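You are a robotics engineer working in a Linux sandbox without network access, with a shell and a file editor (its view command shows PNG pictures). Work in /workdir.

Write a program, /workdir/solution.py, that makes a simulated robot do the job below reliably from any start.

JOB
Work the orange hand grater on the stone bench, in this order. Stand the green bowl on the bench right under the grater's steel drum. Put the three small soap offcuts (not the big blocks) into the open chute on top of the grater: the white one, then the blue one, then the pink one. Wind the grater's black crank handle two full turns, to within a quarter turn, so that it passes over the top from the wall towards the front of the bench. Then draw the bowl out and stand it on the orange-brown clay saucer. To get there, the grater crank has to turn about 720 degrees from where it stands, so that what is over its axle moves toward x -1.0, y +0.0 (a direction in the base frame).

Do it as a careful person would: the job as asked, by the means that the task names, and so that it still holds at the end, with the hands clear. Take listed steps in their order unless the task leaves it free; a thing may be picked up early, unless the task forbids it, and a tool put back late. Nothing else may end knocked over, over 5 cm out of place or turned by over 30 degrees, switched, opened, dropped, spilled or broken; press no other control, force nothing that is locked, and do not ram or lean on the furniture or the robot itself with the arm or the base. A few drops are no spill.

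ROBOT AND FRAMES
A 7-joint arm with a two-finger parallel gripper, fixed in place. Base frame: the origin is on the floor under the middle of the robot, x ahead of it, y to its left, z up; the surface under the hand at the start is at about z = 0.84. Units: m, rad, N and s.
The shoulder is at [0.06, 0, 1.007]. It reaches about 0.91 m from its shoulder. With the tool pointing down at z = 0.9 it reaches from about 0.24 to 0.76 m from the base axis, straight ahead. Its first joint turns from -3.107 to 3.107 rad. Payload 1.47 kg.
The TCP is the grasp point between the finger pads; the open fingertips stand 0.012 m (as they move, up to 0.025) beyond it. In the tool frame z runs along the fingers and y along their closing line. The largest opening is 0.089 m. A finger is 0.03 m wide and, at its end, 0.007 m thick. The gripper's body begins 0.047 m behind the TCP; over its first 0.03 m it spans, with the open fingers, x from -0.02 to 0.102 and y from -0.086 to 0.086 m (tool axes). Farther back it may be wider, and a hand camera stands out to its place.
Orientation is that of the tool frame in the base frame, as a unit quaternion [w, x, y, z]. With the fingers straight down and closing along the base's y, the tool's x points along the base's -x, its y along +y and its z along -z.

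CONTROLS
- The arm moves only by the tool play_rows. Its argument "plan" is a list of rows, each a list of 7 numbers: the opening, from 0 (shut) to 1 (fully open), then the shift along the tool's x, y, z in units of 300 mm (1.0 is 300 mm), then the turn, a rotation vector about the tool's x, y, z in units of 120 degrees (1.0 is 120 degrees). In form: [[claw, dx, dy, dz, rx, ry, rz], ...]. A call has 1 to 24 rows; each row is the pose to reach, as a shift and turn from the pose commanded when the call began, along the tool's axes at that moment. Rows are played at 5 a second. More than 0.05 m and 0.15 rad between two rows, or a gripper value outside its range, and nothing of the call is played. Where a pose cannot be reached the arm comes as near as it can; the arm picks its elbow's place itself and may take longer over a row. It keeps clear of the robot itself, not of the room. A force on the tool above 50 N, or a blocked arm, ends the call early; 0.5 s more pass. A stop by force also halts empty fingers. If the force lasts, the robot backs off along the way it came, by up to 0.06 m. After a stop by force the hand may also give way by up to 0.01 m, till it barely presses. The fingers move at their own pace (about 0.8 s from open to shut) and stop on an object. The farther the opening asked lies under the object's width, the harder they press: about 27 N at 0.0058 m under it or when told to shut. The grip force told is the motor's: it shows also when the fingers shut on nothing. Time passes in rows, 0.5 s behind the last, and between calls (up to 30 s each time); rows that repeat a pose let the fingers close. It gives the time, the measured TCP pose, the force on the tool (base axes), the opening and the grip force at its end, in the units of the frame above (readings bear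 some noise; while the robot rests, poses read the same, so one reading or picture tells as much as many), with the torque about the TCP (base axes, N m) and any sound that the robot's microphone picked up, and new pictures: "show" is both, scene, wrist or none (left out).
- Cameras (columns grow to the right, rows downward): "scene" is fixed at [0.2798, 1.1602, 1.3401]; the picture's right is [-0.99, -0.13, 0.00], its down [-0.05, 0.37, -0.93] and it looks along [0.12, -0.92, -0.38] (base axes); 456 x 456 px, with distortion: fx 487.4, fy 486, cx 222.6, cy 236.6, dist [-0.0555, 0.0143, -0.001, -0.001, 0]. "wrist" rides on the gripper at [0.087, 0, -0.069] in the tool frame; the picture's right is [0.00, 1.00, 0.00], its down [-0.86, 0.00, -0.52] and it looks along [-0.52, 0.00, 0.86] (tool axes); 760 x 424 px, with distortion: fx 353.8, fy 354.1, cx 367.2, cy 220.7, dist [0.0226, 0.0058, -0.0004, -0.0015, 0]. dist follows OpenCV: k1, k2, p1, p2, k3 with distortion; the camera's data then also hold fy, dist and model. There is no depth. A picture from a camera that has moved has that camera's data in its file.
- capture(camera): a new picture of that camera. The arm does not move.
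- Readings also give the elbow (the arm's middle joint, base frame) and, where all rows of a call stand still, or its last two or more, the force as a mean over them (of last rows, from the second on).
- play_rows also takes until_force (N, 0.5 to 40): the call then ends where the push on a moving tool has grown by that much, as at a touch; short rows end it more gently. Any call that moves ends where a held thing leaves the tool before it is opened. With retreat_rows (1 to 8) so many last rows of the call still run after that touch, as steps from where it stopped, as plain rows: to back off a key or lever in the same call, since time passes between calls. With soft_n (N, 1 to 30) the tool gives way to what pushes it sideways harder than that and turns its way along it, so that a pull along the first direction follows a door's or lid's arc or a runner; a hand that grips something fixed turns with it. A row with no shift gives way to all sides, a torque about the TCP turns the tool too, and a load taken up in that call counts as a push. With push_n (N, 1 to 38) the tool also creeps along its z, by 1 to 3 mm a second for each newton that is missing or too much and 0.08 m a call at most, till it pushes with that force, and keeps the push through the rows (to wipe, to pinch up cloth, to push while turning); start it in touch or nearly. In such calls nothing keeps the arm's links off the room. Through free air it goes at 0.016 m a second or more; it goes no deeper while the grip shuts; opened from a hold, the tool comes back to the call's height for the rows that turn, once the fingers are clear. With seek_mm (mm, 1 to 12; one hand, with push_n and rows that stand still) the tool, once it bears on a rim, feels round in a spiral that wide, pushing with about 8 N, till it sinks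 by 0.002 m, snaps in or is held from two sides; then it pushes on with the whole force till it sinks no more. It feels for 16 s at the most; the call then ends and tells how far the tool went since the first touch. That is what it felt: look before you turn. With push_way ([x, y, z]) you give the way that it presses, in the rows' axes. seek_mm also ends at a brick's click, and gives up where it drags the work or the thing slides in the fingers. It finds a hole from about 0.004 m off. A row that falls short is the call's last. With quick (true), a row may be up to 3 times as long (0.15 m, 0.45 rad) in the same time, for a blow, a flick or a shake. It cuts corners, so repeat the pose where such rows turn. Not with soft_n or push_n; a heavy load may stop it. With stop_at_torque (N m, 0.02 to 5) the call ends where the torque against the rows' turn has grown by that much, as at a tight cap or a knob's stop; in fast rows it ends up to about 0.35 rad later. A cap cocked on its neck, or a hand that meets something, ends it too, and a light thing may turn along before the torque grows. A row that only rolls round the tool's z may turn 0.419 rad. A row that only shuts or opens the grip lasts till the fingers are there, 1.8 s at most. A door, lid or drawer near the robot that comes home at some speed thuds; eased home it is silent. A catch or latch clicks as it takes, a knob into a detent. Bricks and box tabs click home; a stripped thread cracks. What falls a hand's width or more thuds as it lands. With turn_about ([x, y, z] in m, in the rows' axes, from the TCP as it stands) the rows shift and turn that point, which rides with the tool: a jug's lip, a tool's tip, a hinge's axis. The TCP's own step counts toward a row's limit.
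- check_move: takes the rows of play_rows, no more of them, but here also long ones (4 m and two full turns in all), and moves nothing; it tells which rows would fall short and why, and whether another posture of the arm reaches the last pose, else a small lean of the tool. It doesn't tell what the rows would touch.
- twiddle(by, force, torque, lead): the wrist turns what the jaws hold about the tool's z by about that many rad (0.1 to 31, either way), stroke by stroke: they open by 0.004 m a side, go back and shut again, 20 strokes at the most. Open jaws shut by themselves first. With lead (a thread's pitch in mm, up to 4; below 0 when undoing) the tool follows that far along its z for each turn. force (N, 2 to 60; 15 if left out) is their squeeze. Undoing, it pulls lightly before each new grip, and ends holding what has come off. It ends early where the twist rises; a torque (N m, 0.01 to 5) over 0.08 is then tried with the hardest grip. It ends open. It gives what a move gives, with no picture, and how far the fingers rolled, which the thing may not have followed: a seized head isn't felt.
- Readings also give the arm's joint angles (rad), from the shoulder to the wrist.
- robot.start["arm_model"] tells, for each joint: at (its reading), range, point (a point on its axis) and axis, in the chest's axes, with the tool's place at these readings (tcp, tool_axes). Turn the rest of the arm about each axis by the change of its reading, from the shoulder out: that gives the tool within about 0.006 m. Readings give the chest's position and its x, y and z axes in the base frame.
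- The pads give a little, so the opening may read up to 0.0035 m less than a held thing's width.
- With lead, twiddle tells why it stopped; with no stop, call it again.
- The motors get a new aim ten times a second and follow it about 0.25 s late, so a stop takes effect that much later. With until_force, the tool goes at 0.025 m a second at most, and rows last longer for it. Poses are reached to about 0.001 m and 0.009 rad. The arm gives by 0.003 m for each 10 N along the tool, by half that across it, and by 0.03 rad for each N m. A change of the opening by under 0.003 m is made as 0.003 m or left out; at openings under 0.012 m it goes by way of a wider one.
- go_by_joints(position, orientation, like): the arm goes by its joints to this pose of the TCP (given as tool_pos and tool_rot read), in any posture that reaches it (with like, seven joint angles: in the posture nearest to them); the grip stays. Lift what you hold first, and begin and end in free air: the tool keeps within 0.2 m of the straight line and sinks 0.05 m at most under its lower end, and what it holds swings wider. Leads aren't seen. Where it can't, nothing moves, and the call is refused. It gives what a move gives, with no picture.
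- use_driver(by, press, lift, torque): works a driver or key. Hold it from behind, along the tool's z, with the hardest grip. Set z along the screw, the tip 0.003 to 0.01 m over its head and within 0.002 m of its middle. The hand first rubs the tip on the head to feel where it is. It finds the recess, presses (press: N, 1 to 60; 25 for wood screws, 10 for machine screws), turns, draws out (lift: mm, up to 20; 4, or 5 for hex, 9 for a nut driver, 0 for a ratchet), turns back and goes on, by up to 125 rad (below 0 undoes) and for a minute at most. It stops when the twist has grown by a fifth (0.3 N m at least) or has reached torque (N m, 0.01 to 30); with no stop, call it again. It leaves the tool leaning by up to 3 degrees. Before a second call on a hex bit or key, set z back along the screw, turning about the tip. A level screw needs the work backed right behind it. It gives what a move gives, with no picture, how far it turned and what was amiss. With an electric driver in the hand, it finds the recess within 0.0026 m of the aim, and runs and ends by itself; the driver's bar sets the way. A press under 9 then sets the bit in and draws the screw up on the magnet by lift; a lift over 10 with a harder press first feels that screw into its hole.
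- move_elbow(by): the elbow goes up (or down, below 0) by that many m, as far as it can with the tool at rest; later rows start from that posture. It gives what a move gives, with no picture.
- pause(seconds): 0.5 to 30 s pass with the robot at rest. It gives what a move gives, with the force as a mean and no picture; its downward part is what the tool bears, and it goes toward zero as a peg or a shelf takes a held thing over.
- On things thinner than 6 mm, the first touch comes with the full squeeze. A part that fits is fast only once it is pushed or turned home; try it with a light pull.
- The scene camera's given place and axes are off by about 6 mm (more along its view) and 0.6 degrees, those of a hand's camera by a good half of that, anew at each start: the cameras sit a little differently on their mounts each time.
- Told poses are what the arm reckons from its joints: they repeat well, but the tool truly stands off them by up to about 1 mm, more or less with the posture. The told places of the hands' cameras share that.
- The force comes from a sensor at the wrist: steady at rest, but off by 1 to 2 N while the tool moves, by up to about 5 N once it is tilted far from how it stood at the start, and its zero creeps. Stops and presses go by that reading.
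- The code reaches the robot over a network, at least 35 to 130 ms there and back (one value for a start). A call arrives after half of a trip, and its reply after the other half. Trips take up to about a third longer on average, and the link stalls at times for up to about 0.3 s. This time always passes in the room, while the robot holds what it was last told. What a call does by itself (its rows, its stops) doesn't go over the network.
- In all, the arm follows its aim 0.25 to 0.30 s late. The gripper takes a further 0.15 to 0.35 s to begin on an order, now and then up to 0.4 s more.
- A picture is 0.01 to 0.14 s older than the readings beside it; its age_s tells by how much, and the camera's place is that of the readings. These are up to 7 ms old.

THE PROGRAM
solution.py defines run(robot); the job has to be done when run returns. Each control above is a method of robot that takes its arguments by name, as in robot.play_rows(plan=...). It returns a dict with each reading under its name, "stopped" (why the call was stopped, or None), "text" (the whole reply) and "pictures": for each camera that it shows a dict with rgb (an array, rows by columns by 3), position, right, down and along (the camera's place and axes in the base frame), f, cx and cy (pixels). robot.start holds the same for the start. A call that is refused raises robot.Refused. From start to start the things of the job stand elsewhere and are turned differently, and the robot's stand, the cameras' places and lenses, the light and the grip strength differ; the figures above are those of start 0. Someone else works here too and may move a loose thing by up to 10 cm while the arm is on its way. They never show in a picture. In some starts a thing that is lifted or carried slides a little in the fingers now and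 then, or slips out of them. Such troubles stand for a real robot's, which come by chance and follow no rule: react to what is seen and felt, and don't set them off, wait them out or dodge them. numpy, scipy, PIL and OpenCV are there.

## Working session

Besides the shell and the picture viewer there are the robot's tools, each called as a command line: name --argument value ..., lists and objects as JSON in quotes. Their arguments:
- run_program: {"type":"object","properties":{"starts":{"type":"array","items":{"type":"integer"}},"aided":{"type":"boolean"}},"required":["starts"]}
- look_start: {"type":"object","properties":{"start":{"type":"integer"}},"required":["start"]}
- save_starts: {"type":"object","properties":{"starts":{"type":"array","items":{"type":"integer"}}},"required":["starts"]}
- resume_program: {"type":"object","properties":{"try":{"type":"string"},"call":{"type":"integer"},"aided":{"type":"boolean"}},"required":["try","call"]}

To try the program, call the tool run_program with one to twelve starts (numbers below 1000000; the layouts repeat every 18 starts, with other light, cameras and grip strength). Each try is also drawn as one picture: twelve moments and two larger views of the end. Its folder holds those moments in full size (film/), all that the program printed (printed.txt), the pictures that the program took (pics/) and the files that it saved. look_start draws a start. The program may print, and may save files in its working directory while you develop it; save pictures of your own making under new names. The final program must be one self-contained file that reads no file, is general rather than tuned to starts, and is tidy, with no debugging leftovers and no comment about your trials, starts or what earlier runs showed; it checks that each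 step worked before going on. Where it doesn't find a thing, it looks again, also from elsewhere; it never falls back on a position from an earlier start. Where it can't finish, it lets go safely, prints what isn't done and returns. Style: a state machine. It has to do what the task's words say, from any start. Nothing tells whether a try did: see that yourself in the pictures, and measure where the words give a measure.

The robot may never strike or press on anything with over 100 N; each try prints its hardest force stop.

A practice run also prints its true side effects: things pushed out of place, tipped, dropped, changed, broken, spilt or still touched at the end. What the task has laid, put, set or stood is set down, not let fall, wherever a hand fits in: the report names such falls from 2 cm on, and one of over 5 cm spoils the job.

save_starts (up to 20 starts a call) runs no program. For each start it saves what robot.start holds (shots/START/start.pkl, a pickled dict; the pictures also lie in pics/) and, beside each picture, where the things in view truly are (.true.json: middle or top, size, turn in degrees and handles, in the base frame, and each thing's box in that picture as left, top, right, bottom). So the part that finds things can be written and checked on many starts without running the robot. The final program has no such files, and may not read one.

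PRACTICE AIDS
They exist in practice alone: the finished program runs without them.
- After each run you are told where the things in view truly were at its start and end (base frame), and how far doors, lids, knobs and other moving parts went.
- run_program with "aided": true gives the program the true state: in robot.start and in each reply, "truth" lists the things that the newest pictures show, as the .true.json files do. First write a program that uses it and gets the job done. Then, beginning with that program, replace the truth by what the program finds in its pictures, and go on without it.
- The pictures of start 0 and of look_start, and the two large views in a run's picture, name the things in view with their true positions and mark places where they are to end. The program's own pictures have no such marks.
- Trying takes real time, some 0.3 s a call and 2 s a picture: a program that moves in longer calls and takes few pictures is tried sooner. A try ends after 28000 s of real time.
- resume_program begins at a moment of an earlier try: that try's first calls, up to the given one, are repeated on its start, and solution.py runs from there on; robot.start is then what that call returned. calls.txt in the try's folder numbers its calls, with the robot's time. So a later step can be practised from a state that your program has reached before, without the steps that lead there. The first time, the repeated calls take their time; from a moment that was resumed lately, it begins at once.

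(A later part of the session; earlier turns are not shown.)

```bash
cd /workdir && wc -l src/*.py dev/tail.py && cat src/1_geometry.py src/2_planning.py
```

```text
  211 src/1_geometry.py
  232 src/2_planning.py
   99 src/3_arm.py
  391 src/4_vision.py
  330 src/5_hands.py
  348 src/6_job.py
   69 dev/tail.py
 1680 total
"""Grate three soap offcuts into the green bowl and stand the bowl on the saucer.

A pose is (x, y, z, yaw, pitch, lean) in the base frame. At zero angles the fingers point down
and the hand camera is on the +x side. Pitch tips the fingers about their closing line towards
the camera's side; lean tips them along the closing line.

The grater's frame has its origin on the bench under the middle of the chute, with u towards
the wall, v to the left and h up.
"""
import itertools
from collections import Counter
from dataclasses import dataclass, replace
from functools import cached_property

import cv2
import numpy as np
from scipy.ndimage import (binary_erosion, binary_fill_holes, map_coordinates, minimum_filter,
                           uniform_filter)
from scipy.optimize import least_squares
from scipy.spatial.transform import Rotation

rad = np.radians

BENCH_Z = 0.84
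FULL_OPENING = 0.089
FINGER_HALF_WIDTH = 0.015
CAMERA_PLACE = np.array([0.087, 0.0, -0.069])
CAMERA_TILT = rad(31.2)

# The grater, in its own frame.
CHUTE_OUTER = (0.042, 0.058)
CHUTE_INNER = (0.038, 0.054)
CHUTE_BOTTOM, CHUTE_TOP = 0.2465, 0.275
DRUM_TOP = 0.248
SPOUT_U = -0.03
AXLE_H = 0.2
CRANK_RADIUS = 0.08
HANDLE_V = (-0.148, -0.08)
HANDLE_WIDTH = 0.026

# Keep-out boxes (u, u, v, v, h, h) of the grater and the other fittings of its bench.
FITTINGS = [
    (-0.048, 0.065, -0.058, 0.058, 0.172, 0.275),  # drum and chute
    (-0.039, 0.065, -0.058, 0.058, 0.150, 0.172),  # the drum's underside
    (-0.050, 0.065, 0.044, 0.058, 0.138, 0.172),  # side plate
    (-0.050, 0.000, -0.026, 0.026, 0.143, 0.155),  # spout
    (-0.017, 0.017, -0.080, -0.058, 0.183, 0.217),  # hub
    (0.065, 0.190, -0.032, 0.032, 0.180, 0.250),  # neck
    (0.110, 0.190, -0.032, 0.090, 0.000, 0.180),  # post and counter
    (0.072, 0.215, -0.068, 0.068, 0.000, 0.015),  # foot plate
    (0.000, 0.240, -0.420, -0.258, 0.220, 0.320),  # doser
    (0.000, 0.085, -0.380, -0.300, 0.155, 0.220),  # its nozzle
    (-0.035, 0.000, -0.300, -0.270, 0.235, 0.270),  # its gate lever
    (0.045, 0.240, -0.425, -0.255, 0.320, 0.620),  # its hopper
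    (-0.025, 0.170, -0.420, -0.385, 0.320, 0.450),  # its lever
    (-0.029, 0.220, 0.230, 0.402, 0.000, 0.020),  # press plate
    (0.075, 0.240, 0.265, 0.375, 0.000, 0.550),  # press lever
    (-0.030, 0.240, 0.500, 0.800, 0.000, 0.270),  # melter
    (-0.140, 0.000, 0.590, 0.680, 0.080, 0.230),  # its tap
    (0.030, 0.240, -0.250, 1.500, 0.580, 0.900),  # shelf
    (0.235, 0.500, -1.500, 1.500, 0.000, 1.000),  # wall
]
WORK_AREA = (-0.42, 0.2, -0.5, 0.66)


@dataclass(frozen=True)
class Shape:
    """A convex thing: outlines of (height, half length, half width, corner radius)."""
    levels: tuple

    @property
    def height(self):
        return self.levels[-1][0]

    @property
    def half(self):
        return np.max(self.levels, axis=0)[1:3]

    @property
    def corner(self):
        return np.max(self.levels, axis=0)[3]

    @property
    def is_round(self):
        return self.corner >= self.half[0]

    @cached_property
    def points(self):
        angles = np.linspace(0, 2 * np.pi, 48, endpoint=False) + np.pi / 48
        c, s = np.cos(angles), np.sin(angles)
        return np.vstack([np.c_[np.sign(c) * (a - r) + r * c, np.sign(s) * (b - r) + r * s,
                                np.full(48, h)] for h, a, b, r in self.levels])


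def turned_shape(*profile):
    return Shape(tuple((h, r, r, r) for h, r in profile))


def bar_shape(length, width, height, edge=0.005):
    return Shape(tuple((h, length / 2 - inset, width / 2 - inset, edge - inset)
                       for h, inset in ((0, 0.8 * edge), (0.3 * edge, 0.3 * edge), (edge, 0),
                                        (height - edge, 0), (height - 0.3 * edge, 0.3 * edge),
                                        (height, 0.8 * edge))))


OFFCUT_LENGTH, OFFCUT_WIDTH = 0.05, 0.034
OFFCUTS = ("white offcut", "blue offcut", "pink offcut")
BOWL_WALL_LEAN = rad(19)
SAUCER_FLOOR = 0.007
CHUTE = Shape(((CHUTE_BOTTOM, *CHUTE_OUTER, 0), (CHUTE_TOP, *CHUTE_OUTER, 0)))
HANDLE = Shape(tuple((HANDLE_WIDTH / 2 * (1 - np.cos(angle)), np.ptp(HANDLE_V) / 2,
                      HANDLE_WIDTH / 2 * np.sin(angle), 0) for angle in np.linspace(0, np.pi, 7)))
CUP = turned_shape((0, 0.031), (0.08, 0.0395))
BLOCK = bar_shape(0.086, 0.056, 0.039, edge=0.003)
# Each thing's colour and shape; tall ones come first because they hide the others.
KINDS = {
    "red cup": ("red", CUP),
    "blue cup": ("blue", CUP),
    "bowl": ("green", turned_shape((0, 0.031), (0.01, 0.0435), (0.02, 0.0515), (0.03, 0.0575),
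                                   (0.045, 0.064), (0.06, 0.069))),
    "green block": ("lime", BLOCK),
    "pink block": ("pink", BLOCK),
    "saucer": ("clay", turned_shape((0, 0.04), (0.013, 0.063))),
    "pink offcut": ("pink", bar_shape(OFFCUT_LENGTH, OFFCUT_WIDTH, 0.022)),
    "blue offcut": ("blue", bar_shape(OFFCUT_LENGTH, OFFCUT_WIDTH, 0.019)),
    "white offcut": ("white", bar_shape(OFFCUT_LENGTH, OFFCUT_WIDTH, 0.016)),
    "white block": ("white", BLOCK),
}


def wrap(angle):
    return (angle + np.pi) % (2 * np.pi) - np.pi


def heading(angle):
    return np.array([np.cos(angle), np.sin(angle), 0.0])


def about_z(angle):
    c, s = np.cos(angle), np.sin(angle)
    return np.array([[c, -s, 0], [s, c, 0], [0, 0, 1]])


def axes(pose):
    """The tool's x, y and z as columns."""
    cp, sp, cl, sl = np.cos(pose[4]), np.sin(pose[4]), np.cos(pose[5]), np.sin(pose[5])
    lean = np.array([[1, 0, 0], [0, cl, -sl], [0, sl, cl]])
    pitch = np.array([[cp, 0, sp], [0, -1, 0], [sp, 0, -cp]])
    return about_z(pose[3]) @ lean @ pitch


def shifted(pose, shift):
    return np.r_[pose[:3] + shift, pose[3:]]


def raised(pose, height):
    return shifted(pose, (0, 0, height))


def backed(pose, distance):
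    return shifted(pose, -distance * axes(pose)[:, 2])


def pose_with(point, place, yaw, pitch=0.0, lean=0.0):
    """The pose that brings a point of the tool frame to a place."""
    pose = np.r_[place, yaw, pitch, lean]
    return shifted(pose, -axes(pose) @ point)


def viewing_pose(target, distance, yaw, slant=0.0):
    """The pose whose camera looks at a target, slanting from the vertical along the yaw."""
    along = heading(yaw) * np.sin(slant) - np.array([0, 0, np.cos(slant)])
    return pose_with(CAMERA_PLACE, target - distance * along, yaw, CAMERA_TILT + slant)


def fingertip(opening):
    """How far the fingertips stand beyond the TCP."""
    return np.sqrt(0.055 ** 2 - (opening / 2 - 0.009) ** 2) - 0.03


@dataclass(frozen=True)
class Place:
    """An upright frame: where the grater stands, or a thing's foot."""
    origin: np.ndarray
    yaw: float

    def to_base(self, points):
        return np.asarray(points, float) @ about_z(self.yaw).T + self.origin

    def to_local(self, points):
        return (np.asarray(points, float) - self.origin) @ about_z(self.yaw)

    def at_height(self, height):
        return Place(self.origin + (0, 0, height), self.yaw)


@dataclass(frozen=True)
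class Thing(Place):
    shape: Shape
    score: float = 1.0

    def distance_to(self, point):
        return np.linalg.norm(self.origin[:2] - point[:2])

    def prisms(self):
        """Upright prisms (middle, yaw, half sizes, corner radius) that hold the thing."""
        shape = self.shape
        levels = shape.levels if shape.is_round else \
            ((0,), (shape.height, *shape.half, shape.corner))
        return [[*self.origin[:2], self.origin[2] + (low[0] + high[0]) / 2, self.yaw, *high[1:3],
                 (high[0] - low[0]) / 2, high[3]] for low, high in zip(levels, levels[1:])]


# ---------------------------------------------------------------------------- planning

class Kinematics:
    """The arm's joints, from the model that comes with the start."""

    def __init__(self, start):
        model = start["arm_model"]
        chest, turn = np.array(start["chest position"]), np.array(start["chest axes"]).T
        self.rest, self.limits = np.array(model["at"]), np.array(model["range"])
        self.points = np.array(model["point"]) @ turn.T + chest
        self.joint_axes = np.array(model["axis"]) @ turn.T
        self.joint_axes /= np.linalg.norm(self.joint_axes, axis=1, keepdims=True)
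        self.tcp = turn @ model["tcp"] + chest
        self.tool = turn @ np.array(model["tool_axes"]).T
        self.shoulder = self.points[0]

    def azimuth(self, point):
        return np.arctan2(point[1] - self.shoulder[1], point[0] - self.shoulder[0])

    def forward(self, joints):
        """The TCP, the tool's axes, and each joint's point and axis."""
        turn, shift = np.eye(3), np.zeros(3)
        points, joint_axes = np.empty((7, 3)), np.empty((7, 3))
        for i in range(7):
            points[i], joint_axes[i] = turn @ self.points[i] + shift, turn @ self.joint_axes[i]
            step = cv2.Rodrigues(joint_axes[i] * (joints[i] - self.rest[i]))[0]
            turn, shift = step @ turn, step @ (shift - points[i]) + points[i]
        return turn @ self.tcp + shift, turn @ self.tool, points, joint_axes

    def follow(self, joints, pose, steps=6):
        """Joints for a pose by the least change, as the arm picks them, and what is missing."""
        wanted = axes(pose)
        for _ in range(steps):
            tcp, tool, points, joint_axes = self.forward(joints)
            error = np.r_[pose[:3] - tcp, 0.3 * cv2.Rodrigues(wanted @ tool.T)[0].ravel()]
            if np.linalg.norm(error) < 5e-4:
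                break
            jacobian = np.vstack([np.cross(joint_axes, tcp - points).T, 0.3 * joint_axes.T])
            change = jacobian.T @ np.linalg.solve(jacobian @ jacobian.T + 1e-4 * np.eye(6), error)
            joints = joints + change * min(1.0, 0.3 / np.abs(change).max())
        return joints, np.linalg.norm(error), points, joint_axes

    def slack(self, joints):
        """The angle left to the nearest joint limit or to the stretched elbow."""
        return min((joints - self.limits[:, 0]).min(), (self.limits[:, 1] - joints).min(),
                   joints[3] - 0.7)


def finger_balls(opening):
    """Balls (x, y, z, radius) in the tool frame that fill the fingers."""
    tip = fingertip(opening)
    return np.array([(x, side * (opening / 2 + radius), tip - depth, radius)
                     for side in (-1, 1) for x in (-0.011, 0, 0.011)
                     for depth, radius in ((0.003, 0.004), (0.016, 0.007), (0.027, 0.007),
                                           (0.038, 0.007))])


def hand_balls(opening):
    """The same for the knuckles, the body, its connector box and the camera."""
    swing = np.arccos((opening / 2 - 0.009) / 0.055) - rad(25.5)
    knuckle = np.array([0.035 + 0.046 * np.cos(swing), -0.091 + 0.046 * np.sin(swing)])
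    root = np.array([opening / 2 + 0.012, fingertip(opening) - 0.05])
    balls = [(0, side * y, z, 0.011) for side in (-1, 1)
             for y, z in (knuckle, (knuckle + root) / 2, root)]
    balls += [(x, y, -0.058, 0.012) for x in (-0.011, 0.011) for y in np.linspace(-0.043, 0.043, 6)]
    balls += [(x, y, z, 0.02) for z, half in ((-0.08, 0.009), (-0.105, 0.014), (-0.13, 0.018))
              for x in (-half, half) for y in np.linspace(-0.034, 0.034, 4)]
    balls += [(-0.047, y, z, 0.013) for y in (-0.008, 0.008) for z in (-0.09, -0.108)]
    balls += [(0, 0, z, 0.044) for z in (-0.165, -0.2, -0.24)]
    balls += [(0.087, 0, -0.076, 0.02), (0.068, 0, -0.095, 0.009), (0.05, 0, -0.11, 0.009)]
    return np.array(balls)


def load_balls(thing, pose):
    """The same for a thing that the tool holds at this pose."""
    points = (thing.to_base(thing.shape.points[::3]) - pose[:3]) @ axes(pose)
    return np.c_[points, np.zeros(len(points))]


def placed(balls, pose):
    return np.c_[balls[:, :3] @ axes(pose).T + pose[:3], balls[:, 3]]


def arm_balls(points, joint_axes):
    """Balls in the base frame that fill the wrist and the forearm."""
    elbow, wrist = points[3], points[5]
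    middles = [wrist + offset * joint_axes[5] for offset in (-0.04, 0, 0.04)]
    middles += [wrist - offset * joint_axes[4] for offset in (0.07, 0.14, 0.21)]
    middles += [(elbow + middles[-1]) / 2, elbow]
    return np.c_[middles, np.full(len(middles), 0.058)]


def gaps(prisms, points):
    """Each point's distance from the nearest of some upright prisms with rounded corners."""
    if not len(prisms):
        return np.ones(len(points))
    offset = points[:, None] - prisms[:, :3]
    c, s, corner = np.cos(prisms[:, 3]), np.sin(prisms[:, 3]), prisms[:, 7]
    a = np.abs(offset[..., 0] * c + offset[..., 1] * s) - prisms[:, 4] + corner
    b = np.abs(offset[..., 1] * c - offset[..., 0] * s) - prisms[:, 5] + corner
    side = np.hypot(np.maximum(a, 0), np.maximum(b, 0)) + np.minimum(np.maximum(a, b), 0) - corner
    up = np.abs(offset[..., 2]) - prisms[:, 6]
    gap = np.hypot(np.maximum(side, 0), np.maximum(up, 0)) + np.minimum(np.maximum(side, up), 0)
    return gap.min(axis=1)


def gap_to(prisms, balls):
    return (gaps(prisms, balls[:, :3]) - balls[:, 3]).min()


def between(start, waypoints, step=0.04, turn=0.13, pivot=np.zeros(3)):
    """Poses in short steps through the waypoints; the tool point `pivot` goes straight."""
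    poses = []
    for end in waypoints:
        a, b = (shifted(pose, axes(pose) @ pivot) for pose in (start, end))
        angle = np.abs(b[3:] - a[3:]).sum()
        length = np.linalg.norm(b[:3] - a[:3]) + angle * np.linalg.norm(pivot)
        count = int(np.ceil(max(length / step, angle / turn, 1)))
        for k in range(1, count + 1):
            middle = a + (b - a) * k / count
            poses.append(pose_with(pivot, middle[:3], *middle[3:]))
        start = end
    return poses


class Room:
    """What is known to stand where, and how much room a move leaves."""

    ROOMY = 0.02

    def __init__(self, kinematics):
        self.kinematics = kinematics
        self.grater = None
        self.crank_angle = 0.0
        self.things = {}

    def on_handle(self, angle, v):
        """A point of the handle's axis; the angle grows from the wall's side over the top."""
        return self.grater.to_base((CRANK_RADIUS * np.cos(angle), v,
                                    AXLE_H + CRANK_RADIUS * np.sin(angle)))

    def handle(self, angle):
        foot = self.on_handle(angle, np.mean(HANDLE_V)) - (0, 0, HANDLE_WIDTH / 2)
        return Thing(foot, self.grater.yaw + np.pi / 2, HANDLE)

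    def spot(self):
        return self.grater.to_base((SPOUT_U, 0, 0))

    def obstacles(self, without=(), extra=()):
        things = [thing for name, thing in self.things.items() if name not in without]
        prisms = [prism for thing in (*things, *extra) for prism in thing.prisms()]
        if self.grater is not None:
            for box in np.reshape(FITTINGS, (-1, 3, 2)):
                prisms.append([*self.grater.to_base(box.mean(axis=1)), self.grater.yaw,
                               *(box[:, 1] - box[:, 0]) / 2, 0])
            if "handle" not in without:
                prisms += self.handle(self.crank_angle).prisms()
        return np.reshape(prisms, (-1, 8))

    def hand_room(self, poses, opening, obstacles, load=None):
        """The least gap that the hand and its load leave at these poses."""
        bench = BENCH_Z if self.grater is None else self.grater.origin[2]
        column = [*self.kinematics.shoulder[:2], bench, 0, 0.075, 0.075, 0.25, 0.075]
        ends = finger_balls(opening) if load is None else np.vstack([finger_balls(opening), load])
        body = hand_balls(opening)
        ends, body = (np.vstack([placed(balls, pose) for pose in poses]) for balls in (ends, body))
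        return min(gap_to(np.vstack([obstacles, column]), np.vstack([ends, body])),
                   (body[:, 2] - body[:, 3]).min() - bench)

    def arm_room(self, joints, poses, obstacles):
        """The least gap of the arm's links, or less where it runs short of reach or joint
        travel; and the joints at the end."""
        bench = BENCH_Z if self.grater is None else self.grater.origin[2]
        enough = min(0.15, self.kinematics.slack(joints) - 0.01)
        room, balls = 1.0, []
        for pose in poses:
            joints, missing, points, joint_axes = self.kinematics.follow(joints, pose)
            slack = self.kinematics.slack(joints)
            if missing > 0.003 or slack < enough - 0.1:
                return -1.0, joints
            room = min(room, self.ROOMY + 0.15 * (slack - enough))
            balls.append(arm_balls(points, joint_axes))
        balls = np.vstack(balls)
        return min(room, gap_to(obstacles, balls), (balls[:, 2] - balls[:, 3]).min() - bench), joints

    def unwound(self, pose):
        """The same pose, with the yaw that keeps the last joint within its half turn."""
        azimuth = self.kinematics.azimuth(pose)
        return np.r_[pose[:3], azimuth + wrap(pose[3] - azimuth), pose[4:]]

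    def rest(self):
        """A pose high over the bench, and the easy posture that belongs to it."""
        azimuth = self.kinematics.azimuth(self.spot())
        place = np.r_[self.kinematics.shoulder[:2], BENCH_Z + 0.42] + 0.33 * heading(azimuth)
        return np.r_[place, azimuth, rad(20), 0], np.array([azimuth, -0.6, 0, 1.83, 0, 1.56, 0])

    def detours(self, start, end):
        """Ways from one pose to another, the plainest first."""
        yield [end]
        for lift in (0.02, 0.05, 0.1, 0.2):
            level = max(start[2], end[2], min(start[2], end[2]) + lift)
            yield [raised(start, level - start[2]), raised(end, level - end[2]), end]
            if self.grater is None:
                continue
            for lane in (-0.17, -0.26):
                a, b = (shifted(pose, heading(self.grater.yaw)
                                * min(0, lane - self.grater.to_local(pose[:3])[0]))
                        for pose in (start, end))
                a, b = (raised(pose, max(0, min(start[2], end[2]) + lift - pose[2]))
                        for pose in (a, b))
                yield [a, b, end]
                yield [a, raised(b, level - b[2]), end]
                yield [np.r_[(a[:3] + b[:3]) / 2, (start[3:] + end[3:]) / 2], end]
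                yield [np.r_[a[:3], end[3:]], b, end]

    def route(self, joints, start, end, opening, obstacles, load=None, pivot=np.zeros(3)):
        """The first roomy way, or else the roomiest: (gap, waypoints, joints at the end)."""
        wanted = min(self.ROOMY, self.hand_room([start, end], opening, obstacles, load) - 0.002)
        best = (-1.0, [end], joints)
        for waypoints in self.detours(start, end):
            room = self.hand_room(between(start, waypoints, 0.02, pivot=pivot), opening,
                                  obstacles, load)
            if room <= max(best[0], min(0.0, wanted)):
                continue
            arm, last = self.arm_room(joints, between(start, waypoints, pivot=pivot), obstacles)
            if min(room, arm) > best[0]:
                best = (min(room, arm), waypoints, last)
            if best[0] >= wanted:
                break
        return best
```

```bash
cd /workdir && cat src/3_arm.py src/4_vision.py
```

```text
# ---------------------------------------------------------------------------- moving

class Trouble(Exception):
    """A step didn't work; the state machine decides what to do next."""


class OutOfReach(Trouble):
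    """No grasp on a thing leaves room for the hand."""

    def __init__(self, name):
        super().__init__(f"the hand doesn't fit round the {name}")


class Arm:
    """Plays poses on the robot and keeps its latest readings."""

    ROWS_PER_CALL = 24

    def __init__(self, robot):
        self.robot = robot
        self.reading = robot.start
        self.kinematics = Kinematics(robot.start)
        self.opening = FULL_OPENING
        azimuth = self.kinematics.azimuth(self.reading["tool_pos"])
        self.pose = self.measured(azimuth - self.joints[6])

    @property
    def joints(self):
        return np.array(self.reading["joint angles"])

    @property
    def width(self):
        return self.reading["opening"]

    @property
    def wrist_is_flipped(self):
        return self.joints[5] < 0.1 or abs(self.joints[4]) > 1.6

    def measured(self, near_yaw):
        w, x, y, z = self.reading["tool_rot"]
        turn = Rotation.from_quat([x, y, z, w]) * Rotation.from_rotvec([np.pi, 0, 0])
        yaw, lean, pitch = turn.as_euler("ZXY")
        return np.r_[self.reading["tool_pos"], near_yaw + wrap(yaw - near_yaw), -pitch, lean]

    def play(self, poses, loaded=False, **options):
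        """Plays one call; returns why it stopped, or None. Under a load the arm gives, so the
        next rows then count from the last pose asked instead of the measured one."""
        tool = axes(self.pose)
        plan = [[self.opening / FULL_OPENING, *(pose[:3] - self.pose[:3]) @ tool / 0.3,
                 *Rotation.from_matrix(tool.T @ axes(pose)).as_rotvec() / rad(120)]
                for pose in poses]
        self.reading = self.robot.play_rows(plan=np.array(plan).tolist(), **options)
        stopped = self.reading["stopped"]
        if loaded and not stopped:
            self.pose = poses[-1]
        else:
            self.pose = self.measured((self.pose[3] + poses[-1][3]) / 2)
        return stopped

    def move(self, *waypoints, step=0.04, turn=0.13, pivot=np.zeros(3), **options):
        """Goes through the waypoints; returns why it stopped short, or None."""
        poses = between(self.pose, waypoints, step, turn, pivot)
        while poses:
            count = 1
            while count < min(len(poses), self.ROWS_PER_CALL) and \
                    np.abs(poses[count][3:] - self.pose[3:]).sum() < 2.6:
                count += 1
            part, poses = poses[:count], poses[count:]
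            if stopped := self.play(part, **options):
                return stopped
            if np.linalg.norm(self.pose[:3] - part[-1][:3]) > 0.012 or \
                    np.abs(self.pose[3:] - part[-1][3:]).max() > 0.06:
                return "the arm fell short"
            if poses:
                poses = between(self.pose, poses[:1], 0.048, 0.145) + poses[1:]
        return None

    def go(self, *waypoints, **options):
        """A move that is expected to meet nothing."""
        if stopped := self.move(*waypoints, **options):
            raise Trouble(stopped)

    def grip(self, opening):
        closing, self.opening = opening < self.opening, opening
        self.play([self.pose] * 2, loaded=closing)

    def take_posture(self, pose, joints):
        x, y, z, w = Rotation.from_matrix(axes(pose)).as_quat().tolist()
        self.reading = self.robot.go_by_joints(position=pose[:3].tolist(), orientation=[w, x, y, z],
                                               like=joints.tolist())
        self.pose = self.measured(pose[3])

    def raise_elbow(self):
        """Brings the elbow back up where it has wandered to a side."""
        if abs(self.joints[2] * np.sin(self.joints[1])) > 0.35:
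            self.reading = self.robot.move_elbow(by=0.15)
            self.pose = self.measured(self.pose[3])


# ---------------------------------------------------------------------------- seeing

# Hue and half its range in degrees; least and most saturation.
COLOURS = {
    "orange": (25, 8, 0.6, 1.0),
    "clay": (18, 8, 0.48, 0.8),
    "pink": (11, 14, 0.18, 0.52),
    "red": (0, 9, 0.55, 1.0),
    "green": (120, 15, 0.5, 1.0),
    "lime": (88, 15, 0.3, 0.8),
    "blue": (218, 18, 0.45, 1.0),
    "white": (0, 180, 0.0, 0.17),
    "black": (0, 180, 0.0, 1.0),
}
VESSEL_COLOURS = ("green", "red")  # what these enclose, such as flakes, counts with them
NO_OBSTACLES = np.zeros((0, 8))


def colour_cast(rgb):
    """A camera's tint, from the nearly grey parts of a picture."""
    pixels = rgb.reshape(-1, 3).astype(np.float32)
    top = pixels.max(axis=1)
    grey = pixels[(top > 50) & (top < 240) & (pixels.min(axis=1) > 0.65 * top)]
    if not len(grey):
        return np.ones(3, np.float32)
    return np.median(grey / grey.mean(axis=1, keepdims=True), axis=0)


def sample(image, pixels):
    return map_coordinates(image, [pixels[..., 1], pixels[..., 0]], order=1, mode="nearest")


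class View:
    """A picture and its camera. `mount` is how the camera is shifted and turned off its told
    place, in its own axes."""

    def __init__(self, picture, cast, mount=np.zeros(6)):
        self.rgb = cv2.GaussianBlur(picture["rgb"].astype(np.float32), (0, 0), 0.6) / (255 * cast)
        self.hue = cv2.cvtColor(self.rgb, cv2.COLOR_RGB2HSV)[..., 0]
        self.saturation = np.ptp(self.rgb, axis=2) / (self.rgb.max(axis=2) + 0.02)
        self.told_place = np.array(picture["position"])
        self.told_axes = Rotation.from_matrix(
            np.column_stack([picture[name] for name in ("right", "down", "along")])).as_matrix()
        self.focal = np.array([picture["f"], picture.get("fy", picture["f"])])
        self.centre = np.array([picture["cx"], picture["cy"]])
        self.distortion = picture.get("dist", [0] * 5)
        self.mount = mount
        self.free = np.ones(self.hue.shape, np.uint8)
        self.features = {}

    def project(self, points):
        """Pixels of base points; those behind the camera land far outside the picture."""
        local = (points - self.told_place) @ self.told_axes - self.mount[:3]
        local = local @ cv2.Rodrigues(self.mount[3:])[0]
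        x, y = (local[..., i] / np.maximum(local[..., 2], 1e-6) for i in (0, 1))
        k1, k2, p1, p2, k3 = self.distortion
        r2 = np.minimum(x * x + y * y, 2.0)
        bend = 1 + r2 * (k1 + r2 * (k2 + r2 * k3))
        xc, yc = np.clip(x, -2, 2), np.clip(y, -2, 2)
        bent = np.stack([x * bend + 2 * p1 * xc * yc + p2 * (r2 + 2 * xc * xc),
                         y * bend + 2 * p2 * xc * yc + p1 * (r2 + 2 * yc * yc)], axis=-1)
        return np.clip(bent * self.focal + self.centre, -1e4, 1e4)

    def hide(self, points):
        """Leaves out the part of the picture that a convex body covers."""
        hull = cv2.convexHull(self.project(points).astype(np.int32))
        cv2.fillConvexPoly(self.free, hull, 0)
        cv2.polylines(self.free, [hull], True, 0, 5)

    def hide_fingers(self, pose, opening):
        for side in (-1, 1):
            corners = [(x, side * (opening / 2 + y), z) for x in (-0.015, 0.015)
                       for z, thickness in ((fingertip(opening), 0.01), (-0.005, 0.016),
                                            (-0.045, 0.03))
                       for y in (0, thickness)]
            self.hide(corners @ axes(pose).T + pose[:3])

    def sees(self, points, obstacles=NO_OBSTACLES):
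        column, row = np.moveaxis(self.project(points).round().astype(int), -1, 0)
        rows, columns = self.free.shape
        seen = (row >= 3) & (row < rows - 3) & (column >= 3) & (column < columns - 3)
        seen &= self.free[np.clip(row, 0, rows - 1), np.clip(column, 0, columns - 1)] > 0
        if len(obstacles) and len(points):
            sights = points + np.linspace(0.1, 0.95, 40)[:, None, None] ** 2 \
                * (self.told_place - points)
            seen &= gaps(obstacles, sights.reshape(-1, 3)).reshape(40, -1).min(axis=0) > 0
        return seen

    def feature(self, colour):
        """A picture in which things of this colour stand out by about 1."""
        if colour not in self.features:
            hue, spread, least, _ = COLOURS[colour]
            if colour == "white":
                feature = np.log(self.rgb.min(axis=2) + 0.05) / 0.3
            elif colour == "black":
                feature = -np.log(self.rgb.max(axis=2) + 0.1)
            else:
                off = np.abs((self.hue - hue + 180) % 360 - 180)
                feature = np.clip(1 - (off - spread) / 5, 0, 1) \
                    * np.clip(self.saturation / (least + 0.08), 0, 1)
            if colour in VESSEL_COLOURS:
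                feature = np.maximum(feature, binary_erosion(binary_fill_holes(feature > 0.5)))
            self.features[colour] = feature
        return self.features[colour]

    def shows(self, points, colour):
        """Which of these points have the colour."""
        hue, spread, least, most = COLOURS[colour]
        column, row = self.project(points).round().astype(int).T
        at = np.clip(row, 0, self.hue.shape[0] - 1), np.clip(column, 0, self.hue.shape[1] - 1)
        if colour in VESSEL_COLOURS:
            return self.feature(colour)[at] > 0.7
        bright = self.rgb[at].max(axis=1)
        return (np.abs((self.hue[at] - hue + 180) % 360 - 180) <= spread + 2) \
            & (self.saturation[at] >= 0.75 * least) & (self.saturation[at] <= most) \
            & (bright < 0.3 if colour == "black" else bright > 0.1)

    def outline(self, thing, count=64):
        """Points of the thing's own frame that lie on its outline, with the outward normals."""
        corners = thing.shape.points
        pixels = self.project(thing.to_base(corners))
        ring = cv2.convexHull(pixels.astype(np.float32), returnPoints=False).ravel()
        ring = np.r_[ring, ring[0]]
        sides = np.diff(pixels[ring], axis=0)
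        lengths = np.linalg.norm(sides, axis=1) + 1e-9
        along = np.r_[0, np.cumsum(lengths)]
        at = (np.arange(count) + 0.5) / count * along[-1]
        points = np.column_stack([np.interp(at, along, values) for values in corners[ring].T])
        normals = (sides / lengths[:, None])[np.searchsorted(along, at) - 1] @ [[0, -1], [1, 0]]
        return points, normals

    def edges(self, thing, colour, reach, obstacles=NO_OBSTACLES):
        """For the outline's points that are in sight: the points, their normals, the pixels of
        the colour's edge within `reach` metres, and that edge's strength."""
        points, normals = self.outline(thing)
        seen = self.sees(thing.to_base(points), obstacles)
        pixels, points, normals = self.project(thing.to_base(points))[seen], points[seen], \
            normals[seen]
        span = max(1.5, reach * self.focal[0] / np.linalg.norm(thing.origin - self.told_place))
        offsets = np.linspace(-span, span, 33)
        inside, outside = (
            sum(sample(self.feature(colour), pixels[:, None] + normals[:, None]
                       * (offsets + side * depth)[:, None]) for depth in (1, 2, 3)) / 3
            for side in (-1, 1))
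        steps = inside - outside
        best = np.argmax(steps * (1 - 0.3 * (offsets / span) ** 2), axis=1)
        return points, normals, pixels + normals * offsets[best, None], \
            steps[np.arange(len(best)), best]

    def rate(self, thing, colour, obstacles=NO_OBSTACLES):
        """From 0 to 1, how well the picture bears the thing out."""
        points, _, _, steps = self.edges(thing, colour, 0.0018, obstacles)
        middle = np.array([0, 0, thing.shape.height / 2])
        inner = thing.to_base(np.vstack([middle + share * (points - middle)
                                         for share in (0.3, 0.6, 0.85)]))
        inner = inner[self.sees(inner, obstacles)]
        if len(points) < 12 or not len(inner):
            return 0.0
        support = np.clip(steps / 0.5, 0, 1)
        weakest = np.convolve(np.r_[support, support], np.ones(10) / 10, "valid").min()
        return (0.6 * support.mean() + 0.4 * weakest) * self.shows(inner, colour).mean() ** 0.5 \
            * min(1.0, 0.45 + len(points) / 110)

    def fit(self, thing, colour, obstacles=NO_OBSTACLES, reaches=(0.014, 0.008, 0.004, 0.0025)):
        """Shifts and turns the thing until its outline lies on the colour's edges."""
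        for reach in reaches:
            points, normals, found, steps = self.edges(thing, colour, reach, obstacles)
            if (steps > 0.2).sum() < 12:
                return replace(thing, score=0.0)
            scale = np.linalg.norm(thing.origin - self.told_place) / self.focal[0]

            def moved(change):
                return replace(thing, origin=thing.origin + np.r_[change[:2], 0],
                               yaw=thing.yaw + change[2] / thing.shape.half[0])

            def misfit(change):
                pixels = self.project(moved(change).to_base(points))
                return scale * ((pixels - found) * normals).sum(axis=1)

            change, base = np.zeros(3), misfit(np.zeros(3))
            slopes = np.column_stack([(misfit(1e-4 * way) - base) / 1e-4 for way in np.eye(3)])
            for _ in range(4):
                weights = np.clip(steps / 0.5, 0, 1) ** 2 \
                    / (1 + ((base + slopes @ change) / (0.4 * reach)) ** 2)
                change = -np.linalg.solve((slopes.T * weights) @ slopes + 0.2 * np.eye(3),
                                          (slopes.T * weights) @ base)
            thing = moved(change)
        return replace(thing, score=self.rate(thing, colour, obstacles))

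    def search(self, shape, colour, floor, area, obstacles=NO_OBSTACLES):
        """The best fit of a shape that stands on `floor` within an area (u, u, v, v) of it."""
        cell = shape.half[1] / 5
        margin = 2 * shape.half[0]
        u, v = np.meshgrid(np.arange(area[0] - margin, area[1] + margin, cell),
                           np.arange(area[2] - margin, area[3] + margin, cell), indexing="ij")
        grid = floor.to_base(np.stack([u, v, np.full(u.shape, 0.7 * shape.height)], axis=-1))
        seen = self.sees(grid)
        plan = sample(self.feature(colour), self.project(grid))
        plan = cv2.GaussianBlur(np.where(seen, plan, np.quantile(plan, 0.1)), (0, 0), 0.7)
        radii = np.linspace(1.2 * shape.half[1], 1.7 * shape.half[0], 5) / cell
        surround = np.sort([
            np.min([np.roll(plan, np.round(radius * heading(angle)[:2]).astype(int), (0, 1))
                    for radius in radii], axis=0) for angle in np.arange(10) * np.pi / 5], axis=0)
        blobs = cv2.GaussianBlur(cv2.blur(plan, (5, 5)) - surround[-3:].mean(axis=0), (0, 0), 1.5)
        peaks = seen & (blobs == cv2.dilate(blobs, np.ones((9, 9)))) & (blobs > 0.1) \
            & (u > area[0]) & (u < area[1]) & (v > area[2]) & (v < area[3])
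        centres = grid[peaks][np.argsort(-blobs[peaks])]
        centres = centres[self.sees(centres, obstacles)]
        best = Thing(floor.origin, 0.0, shape, 0.0)
        for centre in centres[:10]:
            turns = [0.0] if shape.is_round else np.arange(8) * np.pi / 8
            guesses = [Thing(np.r_[centre[:2], floor.origin[2]], yaw, shape) for yaw in turns]
            guesses.sort(key=lambda thing: -np.clip(self.edges(thing, colour, cell)[3], 0, 1).sum())
            best = max(best, *(self.fit(guess, colour, obstacles) for guess in guesses[:2]),
                       key=lambda thing: thing.score)
        return best


def grater_marks():
    """Points of the grater's frame that look orange from most sides, and points that don't."""
    skin = [(0.15, 0, h) for h in (0.04, 0.08, 0.12, 0.16, 0.2)]
    skin += [(u, v, 0.005) for u in (0.085, 0.2) for v in (-0.055, 0.055)]
    skin += [(u, 0, 0.235) for u in (0.075, 0.1, 0.125, 0.15)]
    skin += [(u, v, 0.268) for u in (-0.039, 0.039) for v in np.linspace(-0.055, 0.055, 5)]
    skin += [(u, v, 0.268) for u in (-0.013, 0.013) for v in (-0.055, 0.055)]
    around = [(u, 0, h) for u in (-0.04, 0.02, 0.07) for h in (0.06, 0.11)]
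    around += [(0.02, v, 0) for v in (-0.06, 0.06)] + [(0.14, v, 0) for v in (-0.13, 0.13)]
    around += [(-0.065, v, 0.25) for v in (-0.04, 0, 0.04)]
    around += [(u, v, 0.274) for u in (-0.03, 0.03) for v in (-0.075, 0.075)]
    return np.array(skin), np.array(around)


def spot_grater(views, shoulder):
    """Roughly where the grater stands, as a Thing with a score; it faces the robot."""
    skin, around = grater_marks()

    def rate(places, yaw):
        scores = []
        for view in views:
            means = []
            for points in (skin, around):
                points = places[:, None] + points @ about_z(yaw).T
                seen = view.sees(points)
                orange = (sample(view.feature("orange"), view.project(points)) * seen).sum(axis=1)
                means.append((orange + 0.3 * (~seen).sum(axis=1)) / seen.shape[1])
            scores.append(means[0] - 0.6 * means[1])
        return np.mean(scores, axis=0)

    def best_of(x, y, yaws):
        places = np.stack([*np.meshgrid(x, y), np.full((len(y), len(x)), BENCH_Z)], -1)
        places = places.reshape(-1, 3)
        offset = places[:, :2] - shoulder[:2]
        distance = np.linalg.norm(offset, axis=1)
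        best = Thing(places[0], 0.0, CHUTE, -1.0)
        for yaw in yaws:
            likely = places[(offset @ heading(yaw)[:2] > 0.6 * distance)
                            & (distance > 0.35) & (distance < 0.85)]
            if len(likely) and (scores := rate(likely, yaw)).max() > best.score:
                best = Thing(likely[scores.argmax()], yaw, CHUTE, scores.max())
        return best

    wide, near = np.arange(-0.9, 0.95, 0.02), np.arange(-0.04, 0.041, 0.005)
    rough = best_of(wide, wide, rad(np.arange(-180, 180, 7.5)))
    return best_of(rough.origin[0] + near, rough.origin[1] + near,
                   rough.yaw + rad(np.arange(-15, 16, 2.5)))


def measure_grater(views, grater):
    """Fits the chute's outline in several hand pictures, together with the camera's mount."""
    doubt = np.array([0.05, 0.05, 0.001, 0.3, 0.0025, 0.0025, 0.004] + [rad(0.25)] * 3)
    values = np.r_[np.zeros(2), grater.origin[2] - BENCH_Z, 0, views[0].mount]

    def apply(values):
        for view in views:
            view.mount = values[4:]
        return Thing(np.r_[grater.origin[:2], BENCH_Z] + values[:3], grater.yaw + values[3], CHUTE)

    def misfit(values):
        chute = apply(values)
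        pixels = np.concatenate([
            ((view.project(chute.to_base(points)) - found) * normals).sum(axis=1)[steps > 0.5]
            for view, (points, normals, found, steps) in zip(views, edges)])
        return np.r_[0.5 * np.sign(pixels) * np.sqrt(np.log1p((pixels / blur) ** 2)) * blur,
                     values / doubt]

    for reach, blur in ((0.03, 10), (0.016, 6), (0.008, 3), (0.004, 1.5), (0.003, 1)):
        edges = [view.edges(apply(values), "orange", reach) for view in views]
        if sum((steps > 0.5).sum() for *_, steps in edges) < 20:
            return replace(grater, score=0.0), values[4:]
        values = least_squares(misfit, values, x_scale=doubt, max_nfev=20).x
    chute = apply(values)
    steps = np.concatenate([view.edges(chute, "orange", 0.0015)[3] for view in views])
    return replace(chute, score=(steps > 0.5).sum() / (64 * len(views))), values[4:]


def measure_crank(views, room):
    """The crank's angle, or None where the pictures don't show its handle."""
    obstacles = room.obstacles(without=["handle"])

    def rate(angle):
        points = np.array([room.on_handle(angle, v) for v in np.linspace(-0.14, -0.095, 6)])
        return np.mean([view.sees(points, obstacles) & view.shows(points, "black")
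                        for view in views])

    def sharpness(angle):
        return sum(np.clip(view.edges(room.handle(angle), "black", 0.002, obstacles)[3], 0, 1).sum()
                   for view in views)

    angles = rad(np.arange(-180, 180, 3))
    shares = np.array([rate(angle) for angle in angles])
    if shares.max() < 0.3:
        return None
    angle = max(angles[shares >= 0.8 * shares.max()], key=sharpness)
    return max(angle + rad(np.arange(-3, 3.1, 1)), key=sharpness)


def place_in_chute(view, grater, name):
    """Where along the drum an even patch of an offcut's colour lies, or None. The bare drum
    is uneven with its holes."""
    colour, shape = KINDS[name]
    u, v = np.meshgrid(*(np.arange(-half, half, 0.001) for half in CHUTE_INNER))
    points = grater.to_base(np.c_[u.ravel(), v.ravel(), np.full(u.size, DRUM_TOP + shape.height)])
    coloured = (view.sees(points) & view.shows(points, colour)).reshape(u.shape)
    bright = sample(view.rgb.max(axis=2), view.project(points)).reshape(u.shape)
    patch = {"size": (17, 29), "mode": "constant"}
    even = (uniform_filter(coloured.astype(float), **patch) > 0.9) \
        & (minimum_filter(bright, **patch) > 0.72 * uniform_filter(bright, **patch))
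    return v[even].mean() if even.sum() >= 10 else None


class Eyes:
    """Takes the pictures and keeps the room's list of things up to date."""

    SURE = 0.68

    def __init__(self, robot, arm, room):
        self.robot, self.arm, self.room = robot, arm, room
        self.casts = {camera: colour_cast(picture["rgb"])
                      for camera, picture in robot.start["pictures"].items()}
        self.mount = np.zeros(6)
        self.tumbled = set()

    def scene_view(self):
        return View(self.robot.capture(camera="scene")["pictures"]["scene"], self.casts["scene"])

    def hand_view(self):
        picture = self.robot.capture(camera="wrist")["pictures"]["wrist"]
        view = View(picture, self.casts["wrist"], self.mount)
        view.hide_fingers(self.arm.pose, self.arm.width)
        return view

    def find(self, view, name, height=0.0):
        """The thing as this view shows it, standing so high over the bench; or None."""
        colour, shape = KINDS[name]
        shapes = [shape]
        if name in OFFCUTS and name in self.tumbled:
            shapes += [bar_shape(OFFCUT_LENGTH, shape.height, OFFCUT_WIDTH),
                       bar_shape(OFFCUT_WIDTH, shape.height, OFFCUT_LENGTH)]
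        floor, obstacles = self.room.grater.at_height(height), self.room.obstacles([name])
        fits = [view.search(shape, colour, floor, WORK_AREA, obstacles) for shape in shapes]
        if name in self.room.things:
            fits.append(view.fit(self.room.things[name], colour, obstacles))
        thing = max(fits, key=lambda fit: fit.score)
        return thing if thing.score >= (0.5 if "cup" in name else self.SURE) else None

    def find_saucer(self, view, foot):
        """Finds the saucer anew while the bowl, with its foot there, may hide most of it."""
        obstacles = self.room.obstacles(["bowl", "saucer"])
        bowl = view.fit(Thing(foot, 0.0, KINDS["bowl"][1]), "green", obstacles)
        view.hide(bowl.to_base(bowl.shape.points))
        saucer = max(view.search(KINDS["saucer"][1], "clay", self.room.grater, WORK_AREA, obstacles),
                     view.fit(self.room.things["saucer"], "clay", obstacles),
                     key=lambda fit: fit.score)
        if saucer.score < 0.45:
            return None
        self.room.things["saucer"] = saucer
        return saucer

    def scan(self, view, names):
        """Notes what the view shows of these things, unless they were seen much better in a
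        place that this view doesn't refute."""
        for name in names:
            thing, known = self.find(view, name), self.room.things.get(name)
            if thing is None:
                continue
            if known is None or thing.score > known.score - 0.15 or \
                    thing.distance_to(known.origin) > 0.02 and view.sees(
                        known.origin[None], self.room.obstacles([name])).all():
                self.room.things[name] = thing
```

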